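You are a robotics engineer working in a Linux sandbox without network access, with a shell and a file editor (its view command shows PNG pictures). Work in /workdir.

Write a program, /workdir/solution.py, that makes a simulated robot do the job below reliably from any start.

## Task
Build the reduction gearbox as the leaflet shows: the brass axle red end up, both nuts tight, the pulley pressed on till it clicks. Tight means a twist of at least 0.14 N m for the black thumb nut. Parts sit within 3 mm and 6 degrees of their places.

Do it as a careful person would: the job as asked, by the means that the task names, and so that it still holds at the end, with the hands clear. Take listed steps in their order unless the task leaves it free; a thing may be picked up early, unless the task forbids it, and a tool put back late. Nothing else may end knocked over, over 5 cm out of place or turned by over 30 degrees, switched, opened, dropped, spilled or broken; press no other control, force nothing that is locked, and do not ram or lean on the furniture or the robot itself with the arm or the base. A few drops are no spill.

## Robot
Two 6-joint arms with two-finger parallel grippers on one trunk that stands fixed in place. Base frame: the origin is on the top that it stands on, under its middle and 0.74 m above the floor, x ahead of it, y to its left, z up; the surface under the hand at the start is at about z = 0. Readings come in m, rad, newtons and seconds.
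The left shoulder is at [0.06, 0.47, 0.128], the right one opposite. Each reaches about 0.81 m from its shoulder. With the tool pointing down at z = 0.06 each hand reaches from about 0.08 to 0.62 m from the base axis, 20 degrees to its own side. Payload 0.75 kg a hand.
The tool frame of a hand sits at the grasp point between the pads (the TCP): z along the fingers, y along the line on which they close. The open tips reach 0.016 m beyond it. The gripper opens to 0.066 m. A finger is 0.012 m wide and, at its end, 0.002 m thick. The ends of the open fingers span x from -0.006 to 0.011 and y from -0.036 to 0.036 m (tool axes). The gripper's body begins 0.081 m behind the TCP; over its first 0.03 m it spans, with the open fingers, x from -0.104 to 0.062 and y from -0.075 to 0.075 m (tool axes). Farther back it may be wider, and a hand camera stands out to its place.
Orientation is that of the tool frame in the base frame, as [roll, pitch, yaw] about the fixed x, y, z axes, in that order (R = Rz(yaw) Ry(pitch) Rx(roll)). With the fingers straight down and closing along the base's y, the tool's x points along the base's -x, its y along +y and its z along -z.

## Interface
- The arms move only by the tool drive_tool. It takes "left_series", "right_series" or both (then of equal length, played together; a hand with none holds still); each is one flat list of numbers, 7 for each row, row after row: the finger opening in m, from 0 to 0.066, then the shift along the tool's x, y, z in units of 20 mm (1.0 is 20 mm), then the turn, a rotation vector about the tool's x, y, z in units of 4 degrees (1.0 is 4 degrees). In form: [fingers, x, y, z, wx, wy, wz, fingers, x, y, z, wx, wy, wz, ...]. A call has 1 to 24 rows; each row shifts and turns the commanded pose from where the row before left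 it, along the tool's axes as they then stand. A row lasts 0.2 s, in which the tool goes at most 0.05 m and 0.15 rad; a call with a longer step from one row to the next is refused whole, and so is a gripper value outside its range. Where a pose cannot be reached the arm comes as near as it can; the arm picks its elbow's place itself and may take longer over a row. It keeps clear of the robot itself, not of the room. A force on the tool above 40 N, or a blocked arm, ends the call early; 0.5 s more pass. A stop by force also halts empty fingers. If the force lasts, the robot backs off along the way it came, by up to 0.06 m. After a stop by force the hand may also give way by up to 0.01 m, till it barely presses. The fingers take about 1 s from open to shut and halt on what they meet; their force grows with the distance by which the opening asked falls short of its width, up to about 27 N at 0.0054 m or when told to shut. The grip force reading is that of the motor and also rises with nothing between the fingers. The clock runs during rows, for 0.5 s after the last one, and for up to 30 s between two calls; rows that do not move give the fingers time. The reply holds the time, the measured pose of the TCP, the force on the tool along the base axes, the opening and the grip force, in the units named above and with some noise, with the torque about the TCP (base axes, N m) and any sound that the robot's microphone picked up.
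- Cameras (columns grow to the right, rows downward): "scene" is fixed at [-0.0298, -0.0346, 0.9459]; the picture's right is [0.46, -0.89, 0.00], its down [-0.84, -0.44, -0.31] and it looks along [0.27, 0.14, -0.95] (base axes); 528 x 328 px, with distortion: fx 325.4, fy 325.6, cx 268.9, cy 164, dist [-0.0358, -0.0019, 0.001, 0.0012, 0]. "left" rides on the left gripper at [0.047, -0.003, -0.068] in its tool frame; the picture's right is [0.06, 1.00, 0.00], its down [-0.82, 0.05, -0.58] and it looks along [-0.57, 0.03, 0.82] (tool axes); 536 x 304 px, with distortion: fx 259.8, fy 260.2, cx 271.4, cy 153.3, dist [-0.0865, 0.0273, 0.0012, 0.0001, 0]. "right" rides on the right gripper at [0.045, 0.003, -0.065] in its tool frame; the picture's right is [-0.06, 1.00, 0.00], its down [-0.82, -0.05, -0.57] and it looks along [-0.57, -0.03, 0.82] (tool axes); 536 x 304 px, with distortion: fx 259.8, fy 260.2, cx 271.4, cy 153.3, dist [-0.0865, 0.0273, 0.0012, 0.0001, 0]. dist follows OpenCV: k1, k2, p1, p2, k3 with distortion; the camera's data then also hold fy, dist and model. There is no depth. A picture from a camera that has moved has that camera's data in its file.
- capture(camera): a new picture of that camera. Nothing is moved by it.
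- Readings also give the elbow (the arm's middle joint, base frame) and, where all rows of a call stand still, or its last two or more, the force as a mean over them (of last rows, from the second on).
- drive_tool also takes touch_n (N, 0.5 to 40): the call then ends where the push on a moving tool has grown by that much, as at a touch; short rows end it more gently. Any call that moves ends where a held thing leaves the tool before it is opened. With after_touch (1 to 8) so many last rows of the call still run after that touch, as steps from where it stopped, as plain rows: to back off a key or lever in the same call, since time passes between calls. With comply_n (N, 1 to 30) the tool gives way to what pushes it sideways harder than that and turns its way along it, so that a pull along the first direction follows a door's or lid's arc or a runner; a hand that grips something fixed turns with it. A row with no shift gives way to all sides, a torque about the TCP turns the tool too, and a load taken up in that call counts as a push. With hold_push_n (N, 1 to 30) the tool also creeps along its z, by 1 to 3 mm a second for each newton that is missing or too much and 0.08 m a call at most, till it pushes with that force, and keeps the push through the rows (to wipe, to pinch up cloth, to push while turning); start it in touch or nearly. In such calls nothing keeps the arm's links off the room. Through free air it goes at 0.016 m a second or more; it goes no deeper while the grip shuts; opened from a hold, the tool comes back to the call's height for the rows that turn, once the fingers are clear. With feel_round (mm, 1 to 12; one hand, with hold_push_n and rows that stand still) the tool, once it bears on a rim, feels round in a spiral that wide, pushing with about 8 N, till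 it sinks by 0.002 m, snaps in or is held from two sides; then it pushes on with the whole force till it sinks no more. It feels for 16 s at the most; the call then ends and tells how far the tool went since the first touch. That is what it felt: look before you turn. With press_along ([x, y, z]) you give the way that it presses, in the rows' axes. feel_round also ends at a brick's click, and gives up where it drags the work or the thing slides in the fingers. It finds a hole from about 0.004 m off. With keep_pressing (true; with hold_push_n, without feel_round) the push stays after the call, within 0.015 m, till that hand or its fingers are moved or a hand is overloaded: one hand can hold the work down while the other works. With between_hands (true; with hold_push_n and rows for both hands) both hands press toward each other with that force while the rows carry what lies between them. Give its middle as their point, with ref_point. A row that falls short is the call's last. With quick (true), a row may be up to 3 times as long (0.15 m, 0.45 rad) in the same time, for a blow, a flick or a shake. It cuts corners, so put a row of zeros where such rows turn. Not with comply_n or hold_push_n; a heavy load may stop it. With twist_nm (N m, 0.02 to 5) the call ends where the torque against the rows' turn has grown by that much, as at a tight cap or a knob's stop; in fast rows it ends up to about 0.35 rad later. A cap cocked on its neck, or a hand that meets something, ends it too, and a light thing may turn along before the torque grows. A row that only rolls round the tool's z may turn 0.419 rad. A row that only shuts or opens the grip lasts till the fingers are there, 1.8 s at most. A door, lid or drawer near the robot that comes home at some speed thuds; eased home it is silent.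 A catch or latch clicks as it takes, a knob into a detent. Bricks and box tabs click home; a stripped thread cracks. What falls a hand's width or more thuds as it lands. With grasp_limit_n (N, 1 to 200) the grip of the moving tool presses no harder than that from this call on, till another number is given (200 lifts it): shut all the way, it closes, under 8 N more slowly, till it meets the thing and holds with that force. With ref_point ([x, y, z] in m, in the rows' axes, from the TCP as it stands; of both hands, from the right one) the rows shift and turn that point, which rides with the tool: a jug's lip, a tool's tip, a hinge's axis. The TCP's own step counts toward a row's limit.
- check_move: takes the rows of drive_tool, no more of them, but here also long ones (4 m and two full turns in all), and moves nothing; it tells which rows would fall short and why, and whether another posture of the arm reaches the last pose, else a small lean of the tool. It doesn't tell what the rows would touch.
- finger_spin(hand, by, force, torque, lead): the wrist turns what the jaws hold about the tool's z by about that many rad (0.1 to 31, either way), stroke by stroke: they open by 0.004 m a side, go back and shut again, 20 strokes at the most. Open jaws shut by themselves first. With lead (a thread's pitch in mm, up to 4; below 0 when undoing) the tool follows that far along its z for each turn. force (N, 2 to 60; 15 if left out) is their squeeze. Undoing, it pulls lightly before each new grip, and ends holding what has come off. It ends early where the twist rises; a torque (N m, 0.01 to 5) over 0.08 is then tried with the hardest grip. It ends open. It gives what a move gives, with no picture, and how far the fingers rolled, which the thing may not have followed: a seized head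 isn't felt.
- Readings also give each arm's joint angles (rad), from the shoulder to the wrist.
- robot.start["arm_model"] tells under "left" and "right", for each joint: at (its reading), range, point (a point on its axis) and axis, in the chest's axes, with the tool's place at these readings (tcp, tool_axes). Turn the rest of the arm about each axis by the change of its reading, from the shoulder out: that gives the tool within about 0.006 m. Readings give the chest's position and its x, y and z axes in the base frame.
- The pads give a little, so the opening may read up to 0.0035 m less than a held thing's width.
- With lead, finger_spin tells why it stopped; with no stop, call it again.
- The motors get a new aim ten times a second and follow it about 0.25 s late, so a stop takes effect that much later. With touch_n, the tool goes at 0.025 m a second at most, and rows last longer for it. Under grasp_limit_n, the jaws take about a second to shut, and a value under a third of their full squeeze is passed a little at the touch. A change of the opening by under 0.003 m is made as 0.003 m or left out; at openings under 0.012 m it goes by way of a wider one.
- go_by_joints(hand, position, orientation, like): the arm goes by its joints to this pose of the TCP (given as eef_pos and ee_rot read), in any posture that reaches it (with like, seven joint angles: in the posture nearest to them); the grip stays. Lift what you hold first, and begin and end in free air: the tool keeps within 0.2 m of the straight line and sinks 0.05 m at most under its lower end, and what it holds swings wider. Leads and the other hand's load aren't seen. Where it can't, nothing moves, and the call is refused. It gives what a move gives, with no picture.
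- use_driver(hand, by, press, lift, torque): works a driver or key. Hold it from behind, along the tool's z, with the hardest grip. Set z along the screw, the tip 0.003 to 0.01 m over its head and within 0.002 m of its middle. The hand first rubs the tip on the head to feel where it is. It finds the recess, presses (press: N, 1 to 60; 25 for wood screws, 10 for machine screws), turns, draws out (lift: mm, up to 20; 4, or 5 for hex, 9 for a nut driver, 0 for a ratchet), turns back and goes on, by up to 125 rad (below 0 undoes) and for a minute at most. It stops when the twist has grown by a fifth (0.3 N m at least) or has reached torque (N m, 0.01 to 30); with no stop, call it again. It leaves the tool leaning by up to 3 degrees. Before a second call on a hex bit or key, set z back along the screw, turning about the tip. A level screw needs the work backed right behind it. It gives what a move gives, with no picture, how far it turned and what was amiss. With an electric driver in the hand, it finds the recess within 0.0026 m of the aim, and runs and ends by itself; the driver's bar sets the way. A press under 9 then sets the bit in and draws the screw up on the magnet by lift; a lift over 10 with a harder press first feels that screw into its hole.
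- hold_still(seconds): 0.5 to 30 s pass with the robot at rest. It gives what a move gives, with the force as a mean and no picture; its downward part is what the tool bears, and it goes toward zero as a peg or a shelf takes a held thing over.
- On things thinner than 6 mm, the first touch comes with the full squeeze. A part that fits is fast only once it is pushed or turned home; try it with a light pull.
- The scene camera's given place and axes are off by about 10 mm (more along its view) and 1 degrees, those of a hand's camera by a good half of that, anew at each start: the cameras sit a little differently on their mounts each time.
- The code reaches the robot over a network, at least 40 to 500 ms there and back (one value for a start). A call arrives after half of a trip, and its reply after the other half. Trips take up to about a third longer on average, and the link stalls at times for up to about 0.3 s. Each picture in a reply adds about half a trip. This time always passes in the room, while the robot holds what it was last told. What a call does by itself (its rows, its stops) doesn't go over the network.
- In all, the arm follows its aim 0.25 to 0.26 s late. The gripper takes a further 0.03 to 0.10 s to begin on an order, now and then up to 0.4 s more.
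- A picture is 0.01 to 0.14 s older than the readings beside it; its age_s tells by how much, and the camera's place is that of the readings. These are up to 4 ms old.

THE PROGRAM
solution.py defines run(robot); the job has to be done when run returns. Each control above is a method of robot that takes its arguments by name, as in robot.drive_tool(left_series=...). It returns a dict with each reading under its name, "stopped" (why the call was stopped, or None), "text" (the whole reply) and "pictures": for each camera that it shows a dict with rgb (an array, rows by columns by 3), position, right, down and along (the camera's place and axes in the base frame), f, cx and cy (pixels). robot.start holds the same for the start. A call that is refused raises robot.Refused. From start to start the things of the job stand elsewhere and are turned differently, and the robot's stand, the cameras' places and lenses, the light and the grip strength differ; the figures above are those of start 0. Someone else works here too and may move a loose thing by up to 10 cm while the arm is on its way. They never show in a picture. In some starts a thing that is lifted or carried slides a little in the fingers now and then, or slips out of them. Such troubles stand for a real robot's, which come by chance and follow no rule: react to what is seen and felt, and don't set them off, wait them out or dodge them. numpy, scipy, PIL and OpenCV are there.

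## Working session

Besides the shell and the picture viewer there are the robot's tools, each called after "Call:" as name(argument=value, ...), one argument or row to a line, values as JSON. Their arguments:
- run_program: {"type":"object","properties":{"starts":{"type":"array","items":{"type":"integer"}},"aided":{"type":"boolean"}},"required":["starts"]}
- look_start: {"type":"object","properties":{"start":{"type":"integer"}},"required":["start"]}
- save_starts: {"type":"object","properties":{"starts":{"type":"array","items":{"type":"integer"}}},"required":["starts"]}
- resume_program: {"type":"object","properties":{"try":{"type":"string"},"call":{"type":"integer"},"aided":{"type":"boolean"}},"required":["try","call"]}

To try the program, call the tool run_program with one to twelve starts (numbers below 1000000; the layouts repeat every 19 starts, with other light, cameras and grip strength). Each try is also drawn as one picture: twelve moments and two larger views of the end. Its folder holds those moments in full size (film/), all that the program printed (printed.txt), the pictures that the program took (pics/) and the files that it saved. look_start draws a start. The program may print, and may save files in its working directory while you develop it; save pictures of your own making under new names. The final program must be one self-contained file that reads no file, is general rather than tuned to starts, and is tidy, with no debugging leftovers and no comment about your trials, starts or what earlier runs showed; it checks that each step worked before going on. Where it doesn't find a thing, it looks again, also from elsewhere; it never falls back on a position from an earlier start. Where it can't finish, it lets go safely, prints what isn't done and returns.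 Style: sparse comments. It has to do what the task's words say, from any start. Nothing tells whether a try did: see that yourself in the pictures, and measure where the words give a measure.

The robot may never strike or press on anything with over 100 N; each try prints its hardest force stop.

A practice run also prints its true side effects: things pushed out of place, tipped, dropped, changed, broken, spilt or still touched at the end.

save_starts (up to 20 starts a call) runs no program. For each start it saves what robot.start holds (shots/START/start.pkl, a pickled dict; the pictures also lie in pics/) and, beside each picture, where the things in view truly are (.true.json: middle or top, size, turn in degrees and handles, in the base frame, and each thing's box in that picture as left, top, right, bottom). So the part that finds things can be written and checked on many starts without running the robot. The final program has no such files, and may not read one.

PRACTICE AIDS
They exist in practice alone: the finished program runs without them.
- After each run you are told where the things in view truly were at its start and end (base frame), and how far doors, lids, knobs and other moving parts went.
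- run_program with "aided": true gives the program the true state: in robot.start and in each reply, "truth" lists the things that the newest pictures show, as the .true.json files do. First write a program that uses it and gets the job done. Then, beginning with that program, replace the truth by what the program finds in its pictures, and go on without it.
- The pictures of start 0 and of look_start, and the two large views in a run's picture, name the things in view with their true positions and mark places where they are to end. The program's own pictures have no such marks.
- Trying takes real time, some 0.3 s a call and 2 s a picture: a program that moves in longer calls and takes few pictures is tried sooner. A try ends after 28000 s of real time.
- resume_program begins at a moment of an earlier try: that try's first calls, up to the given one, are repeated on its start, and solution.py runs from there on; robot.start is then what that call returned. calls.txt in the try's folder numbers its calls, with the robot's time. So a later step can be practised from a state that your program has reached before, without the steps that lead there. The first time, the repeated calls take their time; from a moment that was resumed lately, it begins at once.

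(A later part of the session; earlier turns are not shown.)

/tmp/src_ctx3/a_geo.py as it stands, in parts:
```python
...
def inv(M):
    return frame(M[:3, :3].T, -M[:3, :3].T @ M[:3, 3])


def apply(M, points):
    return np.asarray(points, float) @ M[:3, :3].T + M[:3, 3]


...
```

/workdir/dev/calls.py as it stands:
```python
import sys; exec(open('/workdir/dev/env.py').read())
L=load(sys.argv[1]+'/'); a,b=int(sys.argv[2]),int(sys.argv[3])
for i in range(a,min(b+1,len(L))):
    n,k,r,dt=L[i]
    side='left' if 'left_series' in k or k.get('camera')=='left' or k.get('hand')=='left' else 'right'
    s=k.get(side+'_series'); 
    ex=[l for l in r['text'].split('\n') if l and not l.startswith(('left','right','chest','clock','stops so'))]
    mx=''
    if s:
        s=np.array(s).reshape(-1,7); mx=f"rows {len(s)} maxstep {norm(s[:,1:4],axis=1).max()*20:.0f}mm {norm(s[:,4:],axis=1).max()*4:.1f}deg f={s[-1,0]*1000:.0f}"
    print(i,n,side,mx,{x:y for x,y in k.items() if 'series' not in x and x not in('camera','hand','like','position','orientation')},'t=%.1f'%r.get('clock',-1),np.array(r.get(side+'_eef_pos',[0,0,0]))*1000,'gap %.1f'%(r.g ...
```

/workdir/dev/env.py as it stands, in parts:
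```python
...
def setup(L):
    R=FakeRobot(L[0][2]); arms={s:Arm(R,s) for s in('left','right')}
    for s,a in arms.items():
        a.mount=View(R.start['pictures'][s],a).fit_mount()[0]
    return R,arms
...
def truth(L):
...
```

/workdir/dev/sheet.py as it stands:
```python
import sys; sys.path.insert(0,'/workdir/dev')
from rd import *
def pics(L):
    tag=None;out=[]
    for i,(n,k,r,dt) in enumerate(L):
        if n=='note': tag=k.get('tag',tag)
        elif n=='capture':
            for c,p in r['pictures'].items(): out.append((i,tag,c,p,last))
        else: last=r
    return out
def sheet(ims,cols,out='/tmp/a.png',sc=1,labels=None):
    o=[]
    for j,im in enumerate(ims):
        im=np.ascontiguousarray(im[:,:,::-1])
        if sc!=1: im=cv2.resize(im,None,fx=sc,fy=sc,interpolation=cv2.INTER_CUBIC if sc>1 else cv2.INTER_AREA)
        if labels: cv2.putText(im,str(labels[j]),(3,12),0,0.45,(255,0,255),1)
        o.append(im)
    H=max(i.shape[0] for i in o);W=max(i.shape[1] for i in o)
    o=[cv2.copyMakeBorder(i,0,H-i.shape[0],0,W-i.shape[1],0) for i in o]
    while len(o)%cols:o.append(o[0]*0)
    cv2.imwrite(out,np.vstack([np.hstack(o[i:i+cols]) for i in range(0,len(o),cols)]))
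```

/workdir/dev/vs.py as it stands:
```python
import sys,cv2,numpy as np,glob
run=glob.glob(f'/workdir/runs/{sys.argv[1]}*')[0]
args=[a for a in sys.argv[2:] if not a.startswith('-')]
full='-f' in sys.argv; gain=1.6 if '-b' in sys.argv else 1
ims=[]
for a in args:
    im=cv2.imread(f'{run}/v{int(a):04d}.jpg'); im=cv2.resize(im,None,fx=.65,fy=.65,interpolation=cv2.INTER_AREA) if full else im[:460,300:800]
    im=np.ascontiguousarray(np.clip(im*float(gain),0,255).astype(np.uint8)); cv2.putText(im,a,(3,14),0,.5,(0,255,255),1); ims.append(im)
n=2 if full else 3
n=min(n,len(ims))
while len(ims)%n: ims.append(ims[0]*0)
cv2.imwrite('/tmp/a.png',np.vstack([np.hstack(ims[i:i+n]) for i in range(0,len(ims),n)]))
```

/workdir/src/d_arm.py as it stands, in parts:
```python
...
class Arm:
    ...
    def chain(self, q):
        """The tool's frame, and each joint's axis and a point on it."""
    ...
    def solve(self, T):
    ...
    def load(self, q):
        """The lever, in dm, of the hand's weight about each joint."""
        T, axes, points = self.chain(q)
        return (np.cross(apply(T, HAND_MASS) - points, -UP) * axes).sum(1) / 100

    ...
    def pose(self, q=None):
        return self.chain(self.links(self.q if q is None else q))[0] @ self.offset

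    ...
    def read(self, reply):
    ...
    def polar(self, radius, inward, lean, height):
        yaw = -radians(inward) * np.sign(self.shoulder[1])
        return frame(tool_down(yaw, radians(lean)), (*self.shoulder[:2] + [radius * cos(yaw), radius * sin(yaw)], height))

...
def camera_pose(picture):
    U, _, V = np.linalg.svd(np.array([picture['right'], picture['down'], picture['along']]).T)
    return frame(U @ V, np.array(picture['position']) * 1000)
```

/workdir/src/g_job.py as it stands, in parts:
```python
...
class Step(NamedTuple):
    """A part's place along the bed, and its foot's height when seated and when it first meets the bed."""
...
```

View /tmp/a.png

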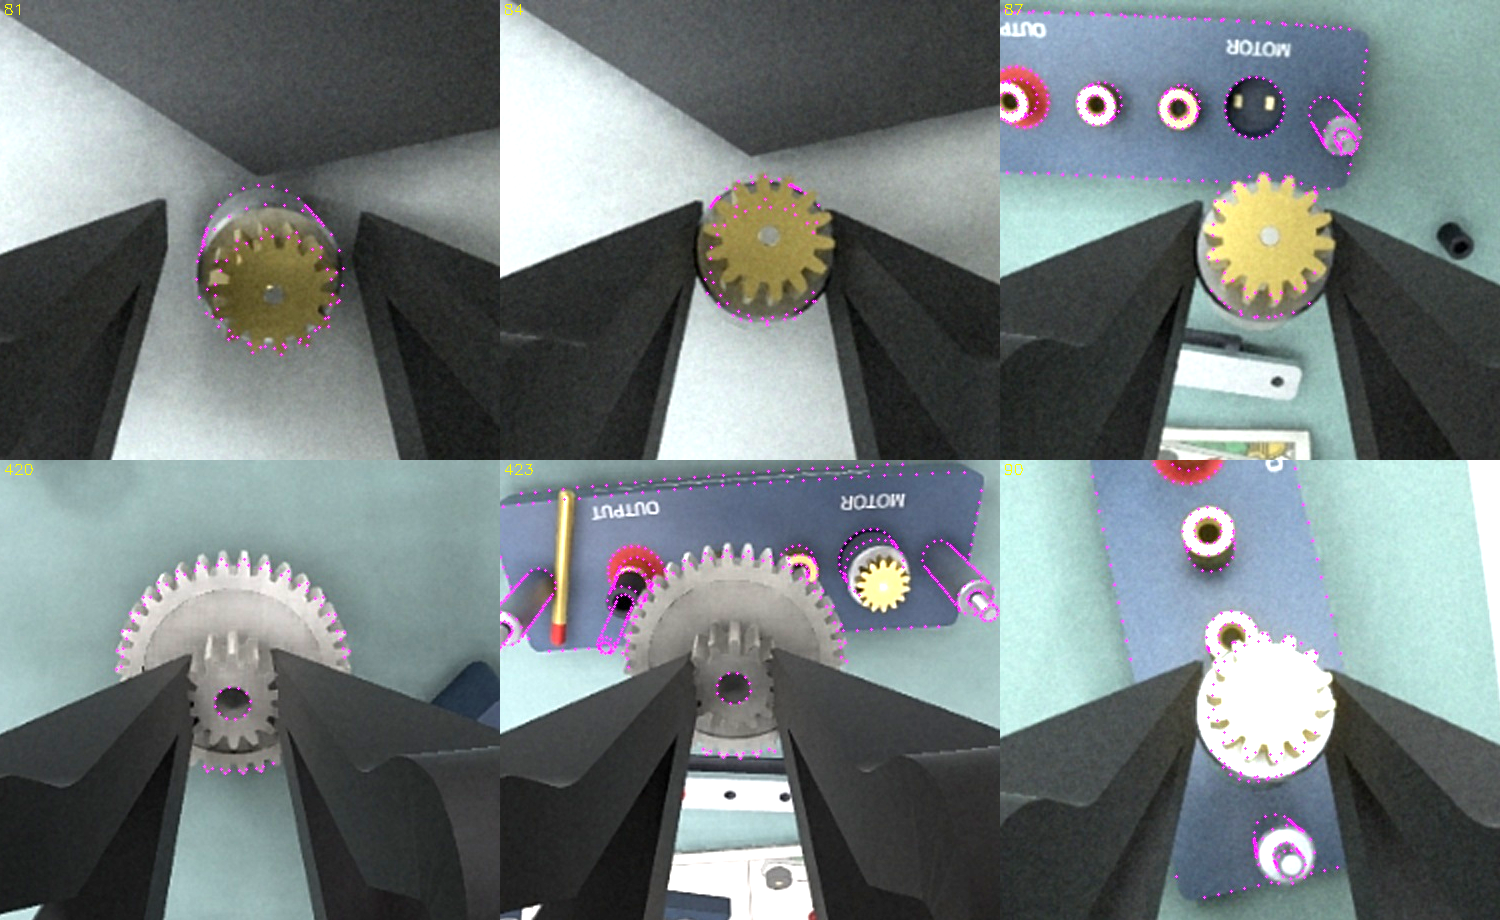

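```bash
cd /workdir && grep -n "bed 0" runs/025_start12/printed.txt | sed -n '/^[0-9]*:\[4[6-9]/p' | cut -c1-150; python dev/vs.py 025_start5 561 563 -f -b; cp /tmp/a.png /tmp/b.png; python - <<'E'
import re
L=open('/workdir/runs/025_start12/printed.txt').read().split('\n')
on=False
for l in L:
    if "plan Step(kind='bridge" in l: on=True
    if "plan Step(kind='thumb" in l: on=False
    if on: print(l[:150])
E
```

```text
366:[473] bed 0.65 0.81 [-0.1  0.4  0.5  0.1 -0.1  0.4] at [123.  -22.6   0.5] true [125, -25] foot 0 tilt 0
368:[475] bed 0.97 0.03 [ 0.2 -0.4  0.  -0.  -0.  -0. ] at [123.5 -22.5   0. ] true [125, -25] foot 0 tilt 0
370:[477] bed 0.98 0.05 [-0.2 -0.3  0.2 -0.   0.  -0. ] at [123.7 -22.8   0.2] true [125, -25] foot 0 tilt 0
372:[479] bed 0.98 0.05 [-0.2 -0.   0.1 -0.   0.   0. ] at [123.7 -22.9   0.4] true [125, -25] foot 0 tilt 0
384:[490] bed 0.68 0.26 [-0.3 -0.4 -0.1  0.2 -0.1 -0.6] at [124.  -23.3   0.3] true [125, -25] foot 0 tilt 0
386:[494] bed 0.77 0.77 [-0.5  0.8  0.8  0.3  0.1  0.6] at [123.  -23.5   1.1] true [125, -25] foot 0 tilt 0
[458] === plan Step(kind='bridge plate', x=0, seat=67, mouth=88) 1.33 left [-0.8  0.7  1.3 -0.1  1.2  0.8]
[460] sees bridge plate 0.96 0.75 [-0.6 -0.1  1.2 -0.  -0.1 -0. ] in tool [ -0.8  -1.8 115.1] true [415, 100] foot 12 tilt 0
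[462] settled 1 [-1.  -2.1  1. ] [ 0.7 -1.4 -0.2]
[463] sees bridge plate 0.91 0.76 [-0.1  0.4  1.6 -0.   0.1  0.1] in tool [ 4.1  0.8 33.4] true [415, 100] foot 12 tilt 0
[464] settled 1 [0.8 0.9 1. ] [ 0.1  0.4 -0.3]
[465] sees bridge plate 0.93 0.78 [-0.1  0.1  1.6  0.2  0.   0. ] in tool [ 0.9 -1.4 20.5] true [415, 100] foot 12 tilt 0
[466] settled 1 [-0.8  0.1 -0.4] [-1.   0.4 -0.2]
[467] sees bridge plate 0.91 0.77 [ 0.1 -0.   1.5  0.2  0.1  0. ] in tool [ 1.8  0.3 13.9] true [415, 100] foot 12 tilt 0
[468] shut 23.40 33.00 [-1.1  0.9 -0.1]
[470] held 23.40 0.81 0.73 moved [-0.6 -0.  -0.1] up [ 0.1 -0.3] est [413.  103.3  40.8] true [413, 101] foot 39 tilt 0
[473] held 23.40 0.75 0.73 moved [ 0.  -0.   0.1] up [ 0.1 -0.3] est [122.7 -24.5 157.1] true [125, -27] foot 148 tilt 5
[473] bed 0.65 0.81 [-0.1  0.4  0.5  0.1 -0.1  0.4] at [123.  -22.6   0.5] true [125, -25] foot 0 tilt 0
[475] held 23.40 0.80 0.73 moved [ 0.  -0.  -0.1] up [ 0.  -0.3] est [124.3 -23.2 132.1] true [126, -25] foot 131 tilt 0
[475] bed 0.97 0.03 [ 0.2 -0.4  0.  -0.  -0.  -0. ] at [123.5 -22.5   0. ] true [125, -25] foot 0 tilt 0
[477] held 23.40 0.86 0.73 moved [-0.   0.   0.1] up [ 0.1 -0.4] est [125.1 -23.1 102.8] true [126, -25] foot 101 tilt 0
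[477] bed 0.98 0.05 [-0.2 -0.3  0.2 -0.   0.  -0. ] at [123.7 -22.8   0.2] true [125, -25] foot 0 tilt 0
[479] held 23.40 0.87 0.73 moved [-0. -0. -0.] up [ 0.  -0.4] est [123.8 -23.   94.6] true [125, -25] foot 93 tilt 0
[479] bed 0.98 0.05 [-0.2 -0.   0.1 -0.   0.   0. ] at [123.7 -22.9   0.4] true [125, -25] foot 0 tilt 0
[480] hover [0. 0.] [-0.3  1.   2.9]
[481] hover [0. 0.] [2.  0.8 1.7]
[482] hover [0. 0.] [-0.8 -0.3  1.6]
[483]   down 0.00 [0.2 0.3 0.7] [-0.2 -0.1 -0.8] 
[484]   down -2.50 [-0.1 -0.  -2.9] [ 0.2 -1.2 -0.7] 
[485]   down -5.00 [-0.3 -0.1 -3.9] [ 0.3 -0.2 -0.7] 
[486] lower 12.06 [ 0.2  0.2 12.3] [ 0.2  0.7 -1.6] 
[487] lower 7.06 [-0.4  0.1  7.3] [ 0.7 -0.4  0. ] 
[488] lower 2.06 [-0.7 -0.4  1.9] [ 0.  -0.8 -0.9] 
[489] lower -2 [-0.7 -0.3  1.2] [ 0.3 -1.8  1.8] 
[490] held 23.40 0.78 0.73 moved [ 0.  -0.  -0.2] up [-0.3 -0.4] est [124.1 -24.3  68.5] true [125, -26] foot 67 tilt 0
[490] bed 0.68 0.26 [-0.3 -0.4 -0.1  0.2 -0.1 -0.6] at [124.  -23.3   0.3] true [125, -25] foot 0 tilt 0
[490] lowered [-0.4  0.3  1.4]
[494] bed 0.77 0.77 [-0.5  0.8  0.8  0.3  0.1  0.6] at [123.  -23.5   1.1] true [125, -25] foot 0 tilt 0
[494] inspect bridge plate 0.92 0.64 [-0.5 -0.2  0.6] true [125, -26] foot 67 tilt 0
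```

View /tmp/b.png

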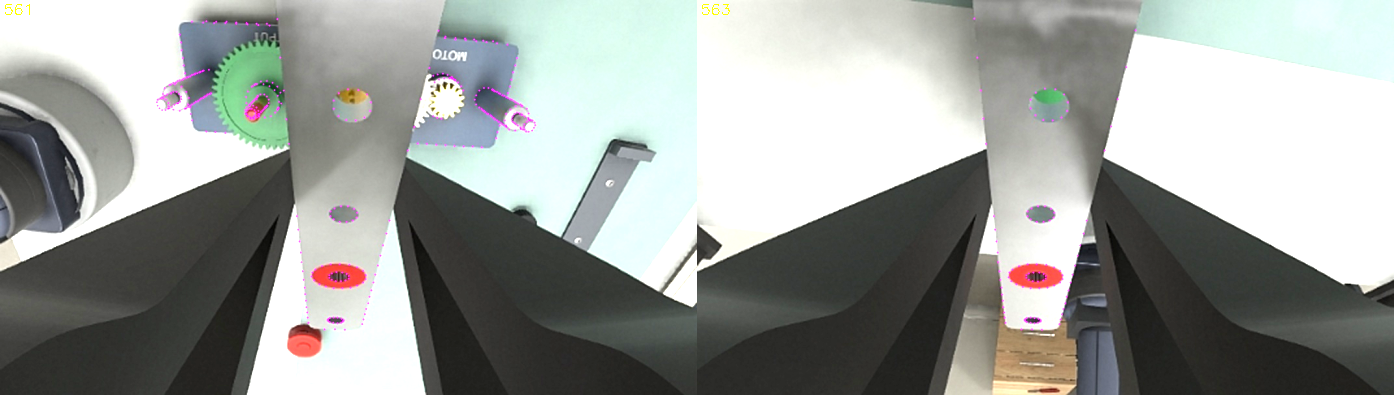

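```bash
cd /workdir && python dev/calls.py 025_start4 24 31 | cut -c1-330; python dev/calls.py 025_start10 28 31 | cut -c1-330; tail -5 runs/025_start4/printed.txt | cut -c1-200; ls runs/025_start4/film
```

```text
24 capture right  {} t=-1.0 [0 0 0] gap 0.0 gf None None None 
25 drive_tool right rows 7 maxstep 38mm 4.3deg f=66 {} t=33.5 [234.  -35.5 199.4] gap 65.9 gf 0.1 [-0.8, -0.4, -1.2] None []
26 capture right  {} t=-1.0 [0 0 0] gap 0.0 gf None None None 
27 drive_tool right rows 19 maxstep 40mm 6.8deg f=66 {} t=38.1 [ 271.  -470.9  220.2] gap 65.9 gf 0.1 [-0.4, -0.9, 0.3] None []
28 drive_tool left rows 7 maxstep 19mm 5.8deg f=66 {} t=40.1 [207.4 495.7 199.3] gap 65.9 gf 0.0 [1.1, -0.1, -1.4] None []
29 capture left  {} t=-1.0 [0 0 0] gap 0.0 gf None None None 
30 drive_tool left rows 10 maxstep 18mm 6.8deg f=66 {} t=42.6 [185.5 390.6 200.4] gap 65.9 gf 0.1 [0.7, -0.9, -0.3] stopped in row 9 (left hand): the arm was blocked; the commanded pose is now the measured one ['the left upper arm leant on something, up to 17 N', 'stopped in row 9 (left hand): the arm was blocked; the commanded 
28 drive_tool left rows 7 maxstep 20mm 5.6deg f=66 {} t=38.9 [207.7 496.4 199.5] gap 66.0 gf 0.1 [0.0, -0.2, 0.1] None []
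29 capture left  {} t=-1.0 [0 0 0] gap 0.0 gf None None None 
30 drive_tool left rows 10 maxstep 18mm 6.8deg f=66 {} t=41.2 [186.4 394.2 199.3] gap 66.0 gf 0.1 [2.7, -0.5, -0.7] stopped in row 9 (left hand): the arm was blocked; the commanded pose is now the measured one ['the left upper arm leant on something, up to 18 N', 'stopped in row 9 (left hand): the arm was blocked; the commanded 
    self.move(end, 40)
    ~~~~~~~~~^^^^^^^^^
  File "solution.py", line 974, in move
    raise Trouble(f'the {self.arm.side} hand was stopped: {self.arm.reply["stopped"]}')
<run_path>.Trouble: the left hand was stopped: stopped in row 9 (left hand): the arm was blocked; the commanded pose is now the measured one
00_0s.png
01_8s.png
02_8s.png
03_13s.png
04_18s.png
05_18s.png
06_25s.png
07_25s.png
08_31s.png
09_38s.png
10_38s.png
11_43s.png
```

View /workdir/runs/025_start4/film.png

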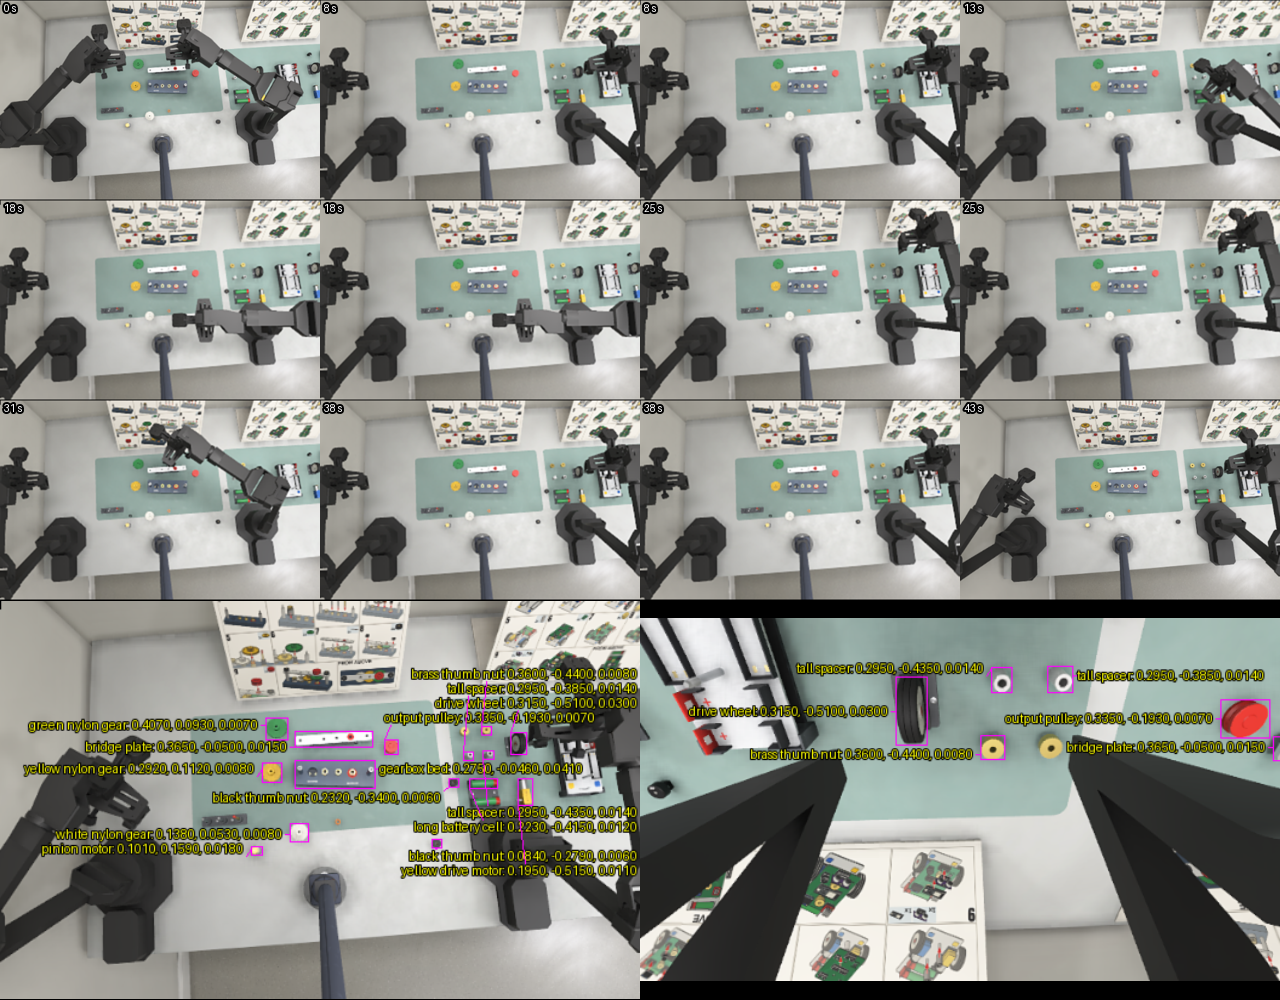

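```bash
cd /workdir && cat > /tmp/e.py <<'E'
exec(open('/workdir/dev/env.py').read())
for s in (4,10):
    L=load(f'025_start{s}/'); print(s,L[30][2]['left_elbow'],L[30][2]['left_joint angles'],L[28][2]['left_elbow'],L[28][2]['left_joint angles'])
for s in (0,1,2,3,5,7,8,9,12,13):
    L=load(f'025_start{s}/')
    E=np.array([e[2]['left_elbow'] for e in L if 'left_elbow' in e[2]])*1000;R=np.array([e[2]['right_elbow'] for e in L if 'right_elbow' in e[2]])*1000
    T=truth(L[:1]); 
    print(s,'max left y',E[E[:,1].argmax()],'min x',E[E[:,0].argmin()],'right',R[R[:,1].argmin()],[t.pose[:2,3] for t in truth(L[:70]) if t.kind=='bridge plate'][:1], [i for i,e in enumerate(L) if 'leant' in e[2]['text'] or 'touch' in e[2]['text']][:5])
print(L[0][2]['arm_model']['left'])
E
python /tmp/e.py; ls shots | head -30; python - <<'E'
import json,glob
for d in sorted(glob.glob('/workdir/shots/*'),key=lambda d:int(d.split('/')[-1]))[:19]:
    o={}
    for f in glob.glob(d+'/pics/*.true.json'):
        j=json.load(open(f)); j=j if isinstance(j,list) else j.get('things',j)
        for t in j: o[t['name']]=t
    print(d.split('/')[-1],{k:[round(1000*x) for x in v['centre'][:2]]+[round(v['yaw'])] for k,v in o.items() if 'bridge' in k or 'leaflet' in k or 'output axle' in k or 'wall' in k})
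E
```

```text
4 [-0.0149, 0.517, 0.4211] [0.56, -0.49, 0.0, 2.161, 0.002, 1.78, -0.002] [-0.025, 0.4551, 0.4219] [-0.171, -0.48, 0.0, 2.161, -0.002, 1.782, 0.003]
10 [-0.017, 0.517, 0.4201] [0.543, -0.494, 0.0, 2.169, -0.002, 1.778, 0.002] [-0.024, 0.4551, 0.4219] [-0.176, -0.48, 0.0, 2.159, 0.0, 1.782, -0.003]
0 max left y [ 44.9 554.9 421.1] min x [-36.  538.1 411.1] right [  45.  -554.1  421.9] [array([415.,   0.])] []
1 max left y [ -9.9 564.9 409.9] min x [-34.  467.9 419.1] right [  45.1 -555.1  422.1] [array([415.,  50.])] []
2 max left y [ 45. 555. 422.] min x [-38.  506.1 415.8] right [  45.  -554.1  422.1] [array([415.,   0.])] []
3 max left y [ 44.9 554.1 422.1] min x [-48. 511. 411.] right [  44.  -556.   421.1] [array([415.,   0.])] []
5 max left y [ 45.2 556.  420.9] min x [-36.1 465.1 419. ] right [  45.  -556.9  421.1] [array([415.,   0.])] []
7 max left y [ 43.9 556.1 421. ] min x [-31.1 470.1 420.2] right [  44.9 -555.   422.2] [array([415.,   0.])] []
8 max left y [ 44.9 553.  422.1] min x [-33.  471.1 420.1] right [  44.2 -558.9  420.1] [array([415.,   0.])] []
9 max left y [ 45.  556.  421.2] min x [-31.1 471.  420.2] right [  45.1 -554.   421.8] [array([415.,  50.])] []
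12 max left y [ 71.  639.9 381.9] min x [-54.8 499.  410. ] right [  45.1 -554.2  422.1] [array([415., 100.])] []
13 max left y [ 45.8 554.  421.8] min x [-31.1 470.9 420.1] right [  45.9 -555.   422. ] [array([415.,   0.])] []
{'at': [0.63617, -0.14853, 0.0, 1.42716, -0.00052, 1.88129, 0.63513], 'range': [[-3.05433, 3.05433], [-1.81514, 1.22173], [0.0, 0.0], [0.03491, 3.10669], [-3.05433, 3.05433], [-1.8326, 2.19911], [-3.05433, 3.05433]], 'point': [[0.06, 0.47, -0.048], [0.06, 0.47, 0.0], [0.06, 0.47, 0.0], [0.0717, 0.4614, 0.3055], [0.2257, 0.3476, 0.3631], [0.3028, 0.2907, 0.3919], [0.3012, 0.2919, 0.2872]], 'axis': [[0.0, 0.0, -1.0], [0.5942, 0.8043, 0.0], [0.0, 0.0, 0.0], [0.5942, 0.8043, 0.0], [-0.7703, 0.569, -0.2879], [0.594, 0.8044, 0.0006], [0.0145, -0.0114, 0.9998]], 'slides': [False, False, False, False, False, False, False], 'tcp': [0.2999, 0.2929, 0.1922], 'tool_axes': [[-0.9999, 0.0, 0.0137], [0.0001, 0.9999, 0.0114], [-0.0137, 0.0114, -0.9998]]}
0
1
10
11
12
13
14
15
16
17
18
2
3
4
5
6
7
8
9
0 {'bridge plate': [415, 0, -90], 'leaflet': [634, 30, -90]}
1 {'long output axle': [230, 297, -90], 'bridge plate': [415, 50, -90], 'leaflet': [610, 70, -92]}
2 {'bridge plate': [415, 0, -90]}
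3 {'bridge plate': [415, 0, -90]}
4 {'bridge plate': [365, -50, -90], 'leaflet': [584, -20, -90]}
5 {'bridge plate': [415, 0, -90], 'leaflet': [627, 19, -88]}
6 {'bridge plate': [415, 50, -90]}
7 {'bridge plate': [415, 0, -90], 'leaflet': [615, 25, -95]}
8 {'long output axle': [230, 247, -90], 'bridge plate': [415, 0, -90], 'leaflet': [585, -58, -84]}
9 {'bridge plate': [415, 50, -90]}
10 {'bridge plate': [365, -50, -90], 'leaflet': [573, -4, -89]}
11 {'long output axle': [230, 247, -90], 'bridge plate': [415, 0, -90]}
12 {'bridge plate': [415, 100, -90], 'leaflet': [581, 241, -98]}
13 {'long output axle': [230, 247, -90], 'bridge plate': [415, 0, -90]}
14 {'long output axle': [180, 197, -90], 'bridge plate': [365, -50, -90]}
15 {'bridge plate': [415, 0, -90], 'leaflet': [623, 36, -89]}
16 {'long output axle': [180, 197, -90], 'bridge plate': [363, -50, -92], 'leaflet': [551, -32, -88]}
17 {'long output axle': [230, 247, -90], 'bridge plate': [415, 0, -90], 'leaflet': [621, 14, -91]}
18 {'long output axle': [230, 247, -90], 'bridge plate': [415, 0, -90], 'leaflet': [611, 71, -94]}
```

```bash
cd /workdir && cat > /tmp/e.py <<'E'
exec(open('/workdir/dev/env.py').read())
import pickle
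ims=[]
for s in (4,0,12,14):
    st=pickle.load(open(f'/workdir/shots/{s}/start.pkl','rb'));p=st['pictures']['scene']
    C=camera_pose(p);im=cv2.resize(p['rgb'],None,fx=1.4,fy=1.4)
    K=np.array([[p['f'],0,p['cx']],[0,p['fy'],p['cy']],[0,0,1]])
    def pr(P): 
        u=cv2.projectPoints(apply(inv(C),P),np.zeros(3),np.zeros(3),K,np.array(p['dist']))[0][:,0]; return (u*1.4).astype(np.int32)
    for y in (500,600,700,800): 
        u=pr([[x,y,0] for x in range(-100,800,50)]);cv2.polylines(im,[u],False,(255,0,0),1);cv2.putText(im,str(y),tuple(u[-1]),0,.4,(255,0,0))
    for x in (-100,0,600,700,800): 
        u=pr([[x,y,0] for y in range(-700,801,50)]);cv2.polylines(im,[u],False,(0,0,255),1);cv2.putText(im,str(x),tuple(u[14]),0,.4,(0,0,255))
    ims.append(im)
sheet(ims,2,labels=[4,0,12,14])
E
python /tmp/e.py
```

```text
(no output)
```

View /tmp/a.png

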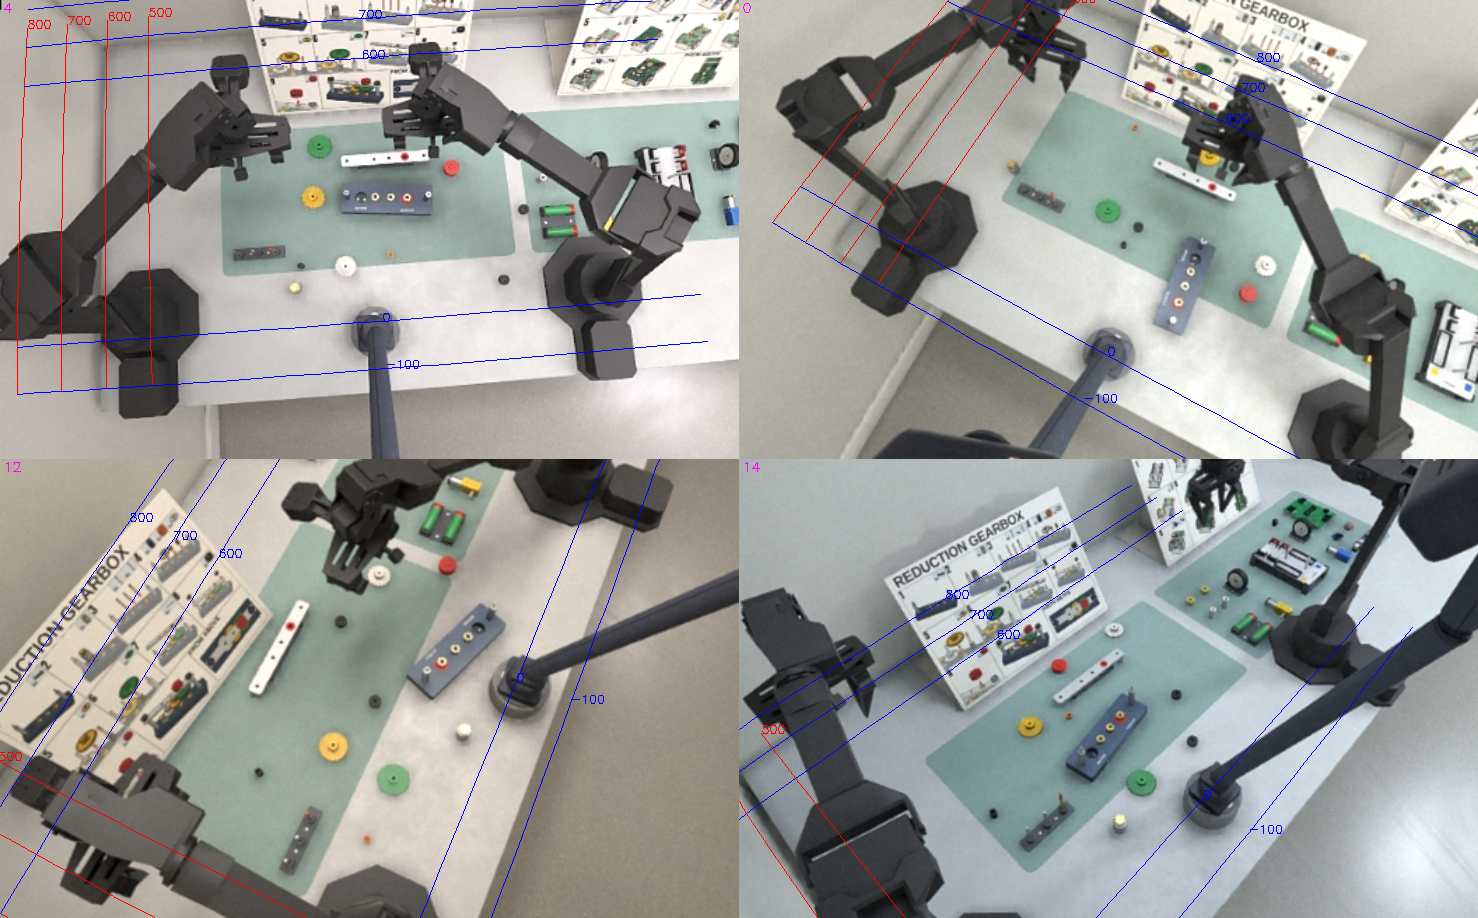

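```bash
cd /workdir && cat > /tmp/e.py <<'E'
exec(open('/workdir/dev/env.py').read())
L=load('025_start4/');R,arms=setup(L);a=arms['left']
print(a.hand,a.upper,a.fore,a.bend)
for r,inw,lean,h in [(150,80,-18,200),(190,80,-28,200),(200,80,-25,200),(200,80,-30,200),(220,80,-25,200),(210,80,-25,180),(200,35,-25,200),(220,35,-25,200),(150,-10,-18,200),(200,-10,-25,200),(300,85,-10,200),(210,0,0,220),(250,47,0,130),(250,47,0,160),(114,55,0,20),(114,55,-24,20),(114,55,-24,130),(114,55,-32,130),(150,60,-16,130)]:
    q=a.solve(a.polar(r,inw,lean,h));print(r,inw,lean,h,'q',q,'elbow',a.chain(q)[2][2])
E
python /tmp/e.py; awk -F'[][]' '$2>=555 && $2<=824' runs/025_start13/printed.txt | grep -v "hover\|settled\| bed 0\|held" | cut -c1-170 | awk 'NR<14 || NR>50'
```

```text
199.74368575752277 305.92296415927984 299.9670815272903 0.19596357585433116
150 80 -18 200 q [-1.4  -0.48  2.16  0.    1.78  0.  ] elbow [ 44.76 555.19 421.31]
190 80 -28 200 q [-1.4  -0.23  1.99 -0.    1.87 -0.  ] elbow [ 57.95 480.41 433.64]
200 80 -25 200 q [-1.4  -0.23  1.98  0.    1.83  0.  ] elbow [ 57.91 480.64 433.63]
200 80 -30 200 q [-1.4  -0.18  1.95 -0.    1.89 -0.  ] elbow [ 60.86 463.87 433.76]
220 80 -25 200 q [-1.4  -0.17  1.91  0.    1.83 -0.  ] elbow [ 61.38 460.93 433.69]
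210 80 -25 180 q [-1.4  -0.18  2.    0.    1.76  0.  ] elbow [ 60.39 466.54 433.8 ]
200 35 -25 200 q [-0.61 -0.23  1.98 -0.    1.83  0.  ] elbow [ 50.87 476.15 433.63]
220 35 -25 200 q [-0.61 -0.17  1.91 -0.    1.83 -0.  ] elbow [ 67.26 464.68 433.69]
150 -10 -18 200 q [ 0.17 -0.48  2.16 -0.    1.78 -0.  ] elbow [-25.49 454.86 421.31]
200 -10 -25 200 q [ 0.17 -0.23  1.98 -0.    1.83 -0.  ] elbow [ 49.06 468.01 433.63]
300 85 -10 200 q [-1.48 -0.08  1.76  0.    1.63  0.  ] elbow [ 63.   433.28 431.61]
210 0 0 220 q [ 0.   -0.49  2.07  0.    1.57  0.  ] elbow [-30.17 469.9  420.3 ]
250 47 0 130 q [-0.82 -0.3   2.22 -0.    1.22  0.  ] elbow [ 38.01 493.26 432.15]
250 47 0 160 q [-0.82 -0.33  2.14 -0.    1.33  0.  ] elbow [ 31.58 500.16 431.01]
114 55 0 20 q [-0.96 -0.59  2.85  0.    0.88 -0.  ] elbow [ -7.7  566.3  410.28]
114 55 -24 20 q [-0.96 -0.18  2.63  0.    1.11  0.  ] elbow [ 62.25 466.41 433.79]
114 55 -24 130 q [-0.96 -0.47  2.42  0.    1.62  0.  ] elbow [ 11.63 538.7  422.07]
114 55 -32 130 q [-0.96 -0.36  2.38 -0.    1.68 -0.  ] elbow [ 30.91 511.15 429.65]
150 60 -16 130 q [-1.05 -0.45  2.37 -0.    1.5   0.  ] elbow [ 21.27 536.63 423.96]
[558]   down 0.00 [-0.7  0.9  0.3] [-0.8 -1.1 -1.3] 
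[559]   down -2.50 [-0.2 -0.4 -0.7] [ 1.   0.5 -0.2] 
[560]   down -5.00 [-0.1 -0.6 -0.8] [-0.5  0.1  4.2] 
[564]   down 0.00 [0.2 0.6 0.8] [-0.5 -1.7 -0.2] 
[565]   down -2.50 [ 0.2 -0.5 -0.3] [-0.5  0.4  1.8] 
[566]   down -5.00 [ 0.1 -0.5 -0.2] [-0.2 -1.6  3.3] 
[571]   down 0.00 [-1.1 -0.6  0.5] [ 0.7  0.  -0.6] 
[572]   down -2.50 [-0.8 -0.6 -1.1] [-1.5 -1.2 -2.9] 
[573]   down -5.00 [-0.6 -0.9 -1.2] [-0.1 -0.1  3.6] 
[577]   down 0.00 [ 0.5 -1.1  1.7] [0.9 0.3 0.1] 
[578]   down -2.50 [-0.1 -0.7 -1.2] [-1.8 -0.8 -1.2] 
[579]   down -5.00 [-0.2 -0.7 -1.3] [-1.2 -2.2  3.4] 
[580] turned [ 0.  -0.8 79.5] [-1.  -0.7  0.5]
[683] stroke 0.89 False 0 21.50 [0.8 0.9 3. ] 
[686] nut 16.89 0.80 [ 0.3  0.1 23. ] [ 0.3 -0.2 -0.5] true [339, -84] foot 77 tilt 0
[688] stroke 0.89 False 0 21.30 [ 2.1  1.1 -0.7] 
[691] nut 17.78 0.73 [ 0.2 -1.  22.9] [-0.4  0.  -0.2] true [339, -84] foot 77 tilt 0
[693] stroke 0.89 False 0 21.10 [ 2.9  1.5 -0.1] 
[696] nut 18.66 0.77 [-0.  -0.3 23.3] [-0.1  0.2 -0.4] true [339, -84] foot 76 tilt 0
[698] stroke 0.89 False 0 21.30 [1.8 1.4 0.1] 
[701] nut 19.55 0.76 [ 0.1 -0.4 22.9] [-0.1 -0.3 -0.3] true [339, -84] foot 76 tilt 0
[703] stroke 0.89 False 0 21.10 [1.8 2.6 0.3] 
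[706] nut 20.44 0.70 [-0.  -0.6 22.9] [ 0.1  0.2 -0.4] true [339, -84] foot 76 tilt 0
[708] stroke 0.89 False 0 21.30 [2.  2.3 0.3] 
[711] nut 21.33 0.79 [-0.2 -1.  23.4] [ 0.4  0.1 -0.3] true [339, -84] foot 76 tilt 0
[714] stroke 0.90 False 0 21.50 [ 0.8  1.6 -0.1] 
[717] nut 22.22 0.75 [-0.6 -0.2 23.6] [-0.6 -0.3 -0.4] true [339, -84] foot 76 tilt 0
[720] stroke 0.89 False 0 21.50 [1.1 1.5 1.9] 
[723] nut 23.12 0.78 [-0.6 -0.8 21.7] [ 0.3  0.1 -0.2] true [339, -84] foot 76 tilt 0
[725] stroke 0.89 False 0 21.30 [ 0.2 -2.1  0.2] 
[728] nut 24.00 0.78 [ 0.  -0.6 22.1] [-0.1  0.  -0.3] true [339, -84] foot 76 tilt 0
[730] stroke 0.89 False 0 21.10 [1.  0.5 0.8] 
[733] nut 24.89 0.73 [ 0.2  0.6 21.8] [-0.1  0.  -0.6] true [339, -84] foot 75 tilt 0
[735] stroke 0.89 False 0 21.30 [0.1 0.3 0.3] 
[738] nut 25.78 0.82 [-0.1 -0.7 21.7] [ 0.2 -0.  -0.4] true [339, -84] foot 75 tilt 0
[740] stroke 0.89 False 0 21.30 [ 1.1  0.5 -0.1] 
[743] nut 26.67 0.70 [-0.2 -0.3 22.1] [-0.2 -0.1 -0.3] true [339, -84] foot 75 tilt 0
[745] stroke 0.89 False 0 21.10 [0.4 1.5 0.1] 
[748] nut 27.56 0.76 [ 0.1 -0.6 22.3] [-0.2  0.3 -0.3] true [339, -84] foot 75 tilt 0
[750] stroke 0.89 False 0 21.30 [ 1.8 -0.2 -0.6] 
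[753] nut 28.45 0.77 [ 0.  -0.2 22.7] [ 0.3 -0.5 -0.3] true [339, -84] foot 75 tilt 0
[755] stroke 0.89 False 0 21.50 [-0.2  1.2  0.3] 
[758] nut 29.34 0.74 [-0.2 -0.6 22.8] [-0.2  0.2 -0.3] true [339, -84] foot 75 tilt 0
[760] stroke 0.89 False 0 21.50 [-0.2  0.5 -0.5] 
[763] nut 30.22 0.78 [-0.1 -1.1 22.4] [-0.1 -0.2 -0.2] true [339, -84] foot 75 tilt 0
[765] stroke 0.89 False 0 21.30 [ 0.5 -0.5  0.7] 
[768] nut 31.11 0.77 [-0.1  0.  23. ] [ 0.2  0.3 -0.4] true [339, -84] foot 74 tilt 0
[770] stroke 0.89 False 0 21.10 [-0.6 -0.6  1.2] 
[773] nut 32.00 0.77 [ 0.  -0.  23.3] [-0.2  0.1 -0.3] true [339, -84] foot 74 tilt 0
[776] stroke 0.89 False 0 21.30 [-0.4  1.   0.5] 
[779] nut 32.89 0.78 [ 0.3 -0.6 22.3] [ 0.2 -0.3 -0.5] true [339, -84] foot 74 tilt 0
[781] stroke 0.89 False 0 21.10 [-0.5  0.1  2.2] 
[784] nut 33.78 0.76 [ 0.2  0.7 22.8] [-0.3  0.1 -0.6] true [339, -84] foot 74 tilt 0
[786] stroke 0.89 False 0 21.30 [-0.3 -0.7  1. ] 
[789] nut 34.67 0.83 [-0.1  0.6 22.7] [ 0.1  0.1 -0.3] true [339, -84] foot 74 tilt 0
[791] stroke 0.89 False 0 21.50 [ 0.2  0.  -0.1] 
[794] nut 35.56 0.76 [ 0.1  1.  23.1] [-0.2 -0.3 -0.7] true [339, -84] foot 74 tilt 0
[797] stroke 0.89 False 0 21.50 [ 0.  -0.2  1.3] 
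[800] nut 36.45 0.77 [ 0.2  0.8 23.1] [ 0.3  0.3 -0.5] true [339, -84] foot 74 tilt 0
[802] stroke 0.89 False 0 21.30 [0.5 0.9 0.3] 
[805] nut 37.34 0.82 [ 0.4  0.3 22.9] [ 0.1 -0.3 -0.3] true [339, -84] foot 73 tilt 0
[807] stroke 0.89 False 0 21.10 [ 0.7 -0.4 -1.1] 
[810] nut 38.23 0.77 [ 0.3  1.3 22.9] [-0.5  0.  -0.3] true [339, -84] foot 73 tilt 0
[813] stroke 0.12 True 0 21.30 [-0.1 -0.5  3.5] ['stopped in row 2 (right hand): the torque grew by the amount asked; the commanded pose is now the measured one']
[816] nut 38.35 0.76 [ 0.3 -0.3 22.4] [ 0.3  0.1 -0.2] true [339, -84] foot 73 tilt 0
[818] stroke 0.41 False 0 20.50 [ 0.5 -0.6  0. ] 
[821] nut 38.75 0.78 [-0.3 -0.5 22.7] [ 0.   0.4 -0.2] true [339, -84] foot 73 tilt 0
[823] stroke 0.19 True 0 21.50 [0.5 1.  1.4] ['stopped in row 3 (right hand): the torque grew by the amount asked; the commanded pose is now the measured one']
[823] TROUBLE the nut did not get tight ['stopped in row 3 (right hand): the torque grew by the amount asked; the commanded pose is now the measured one']
```

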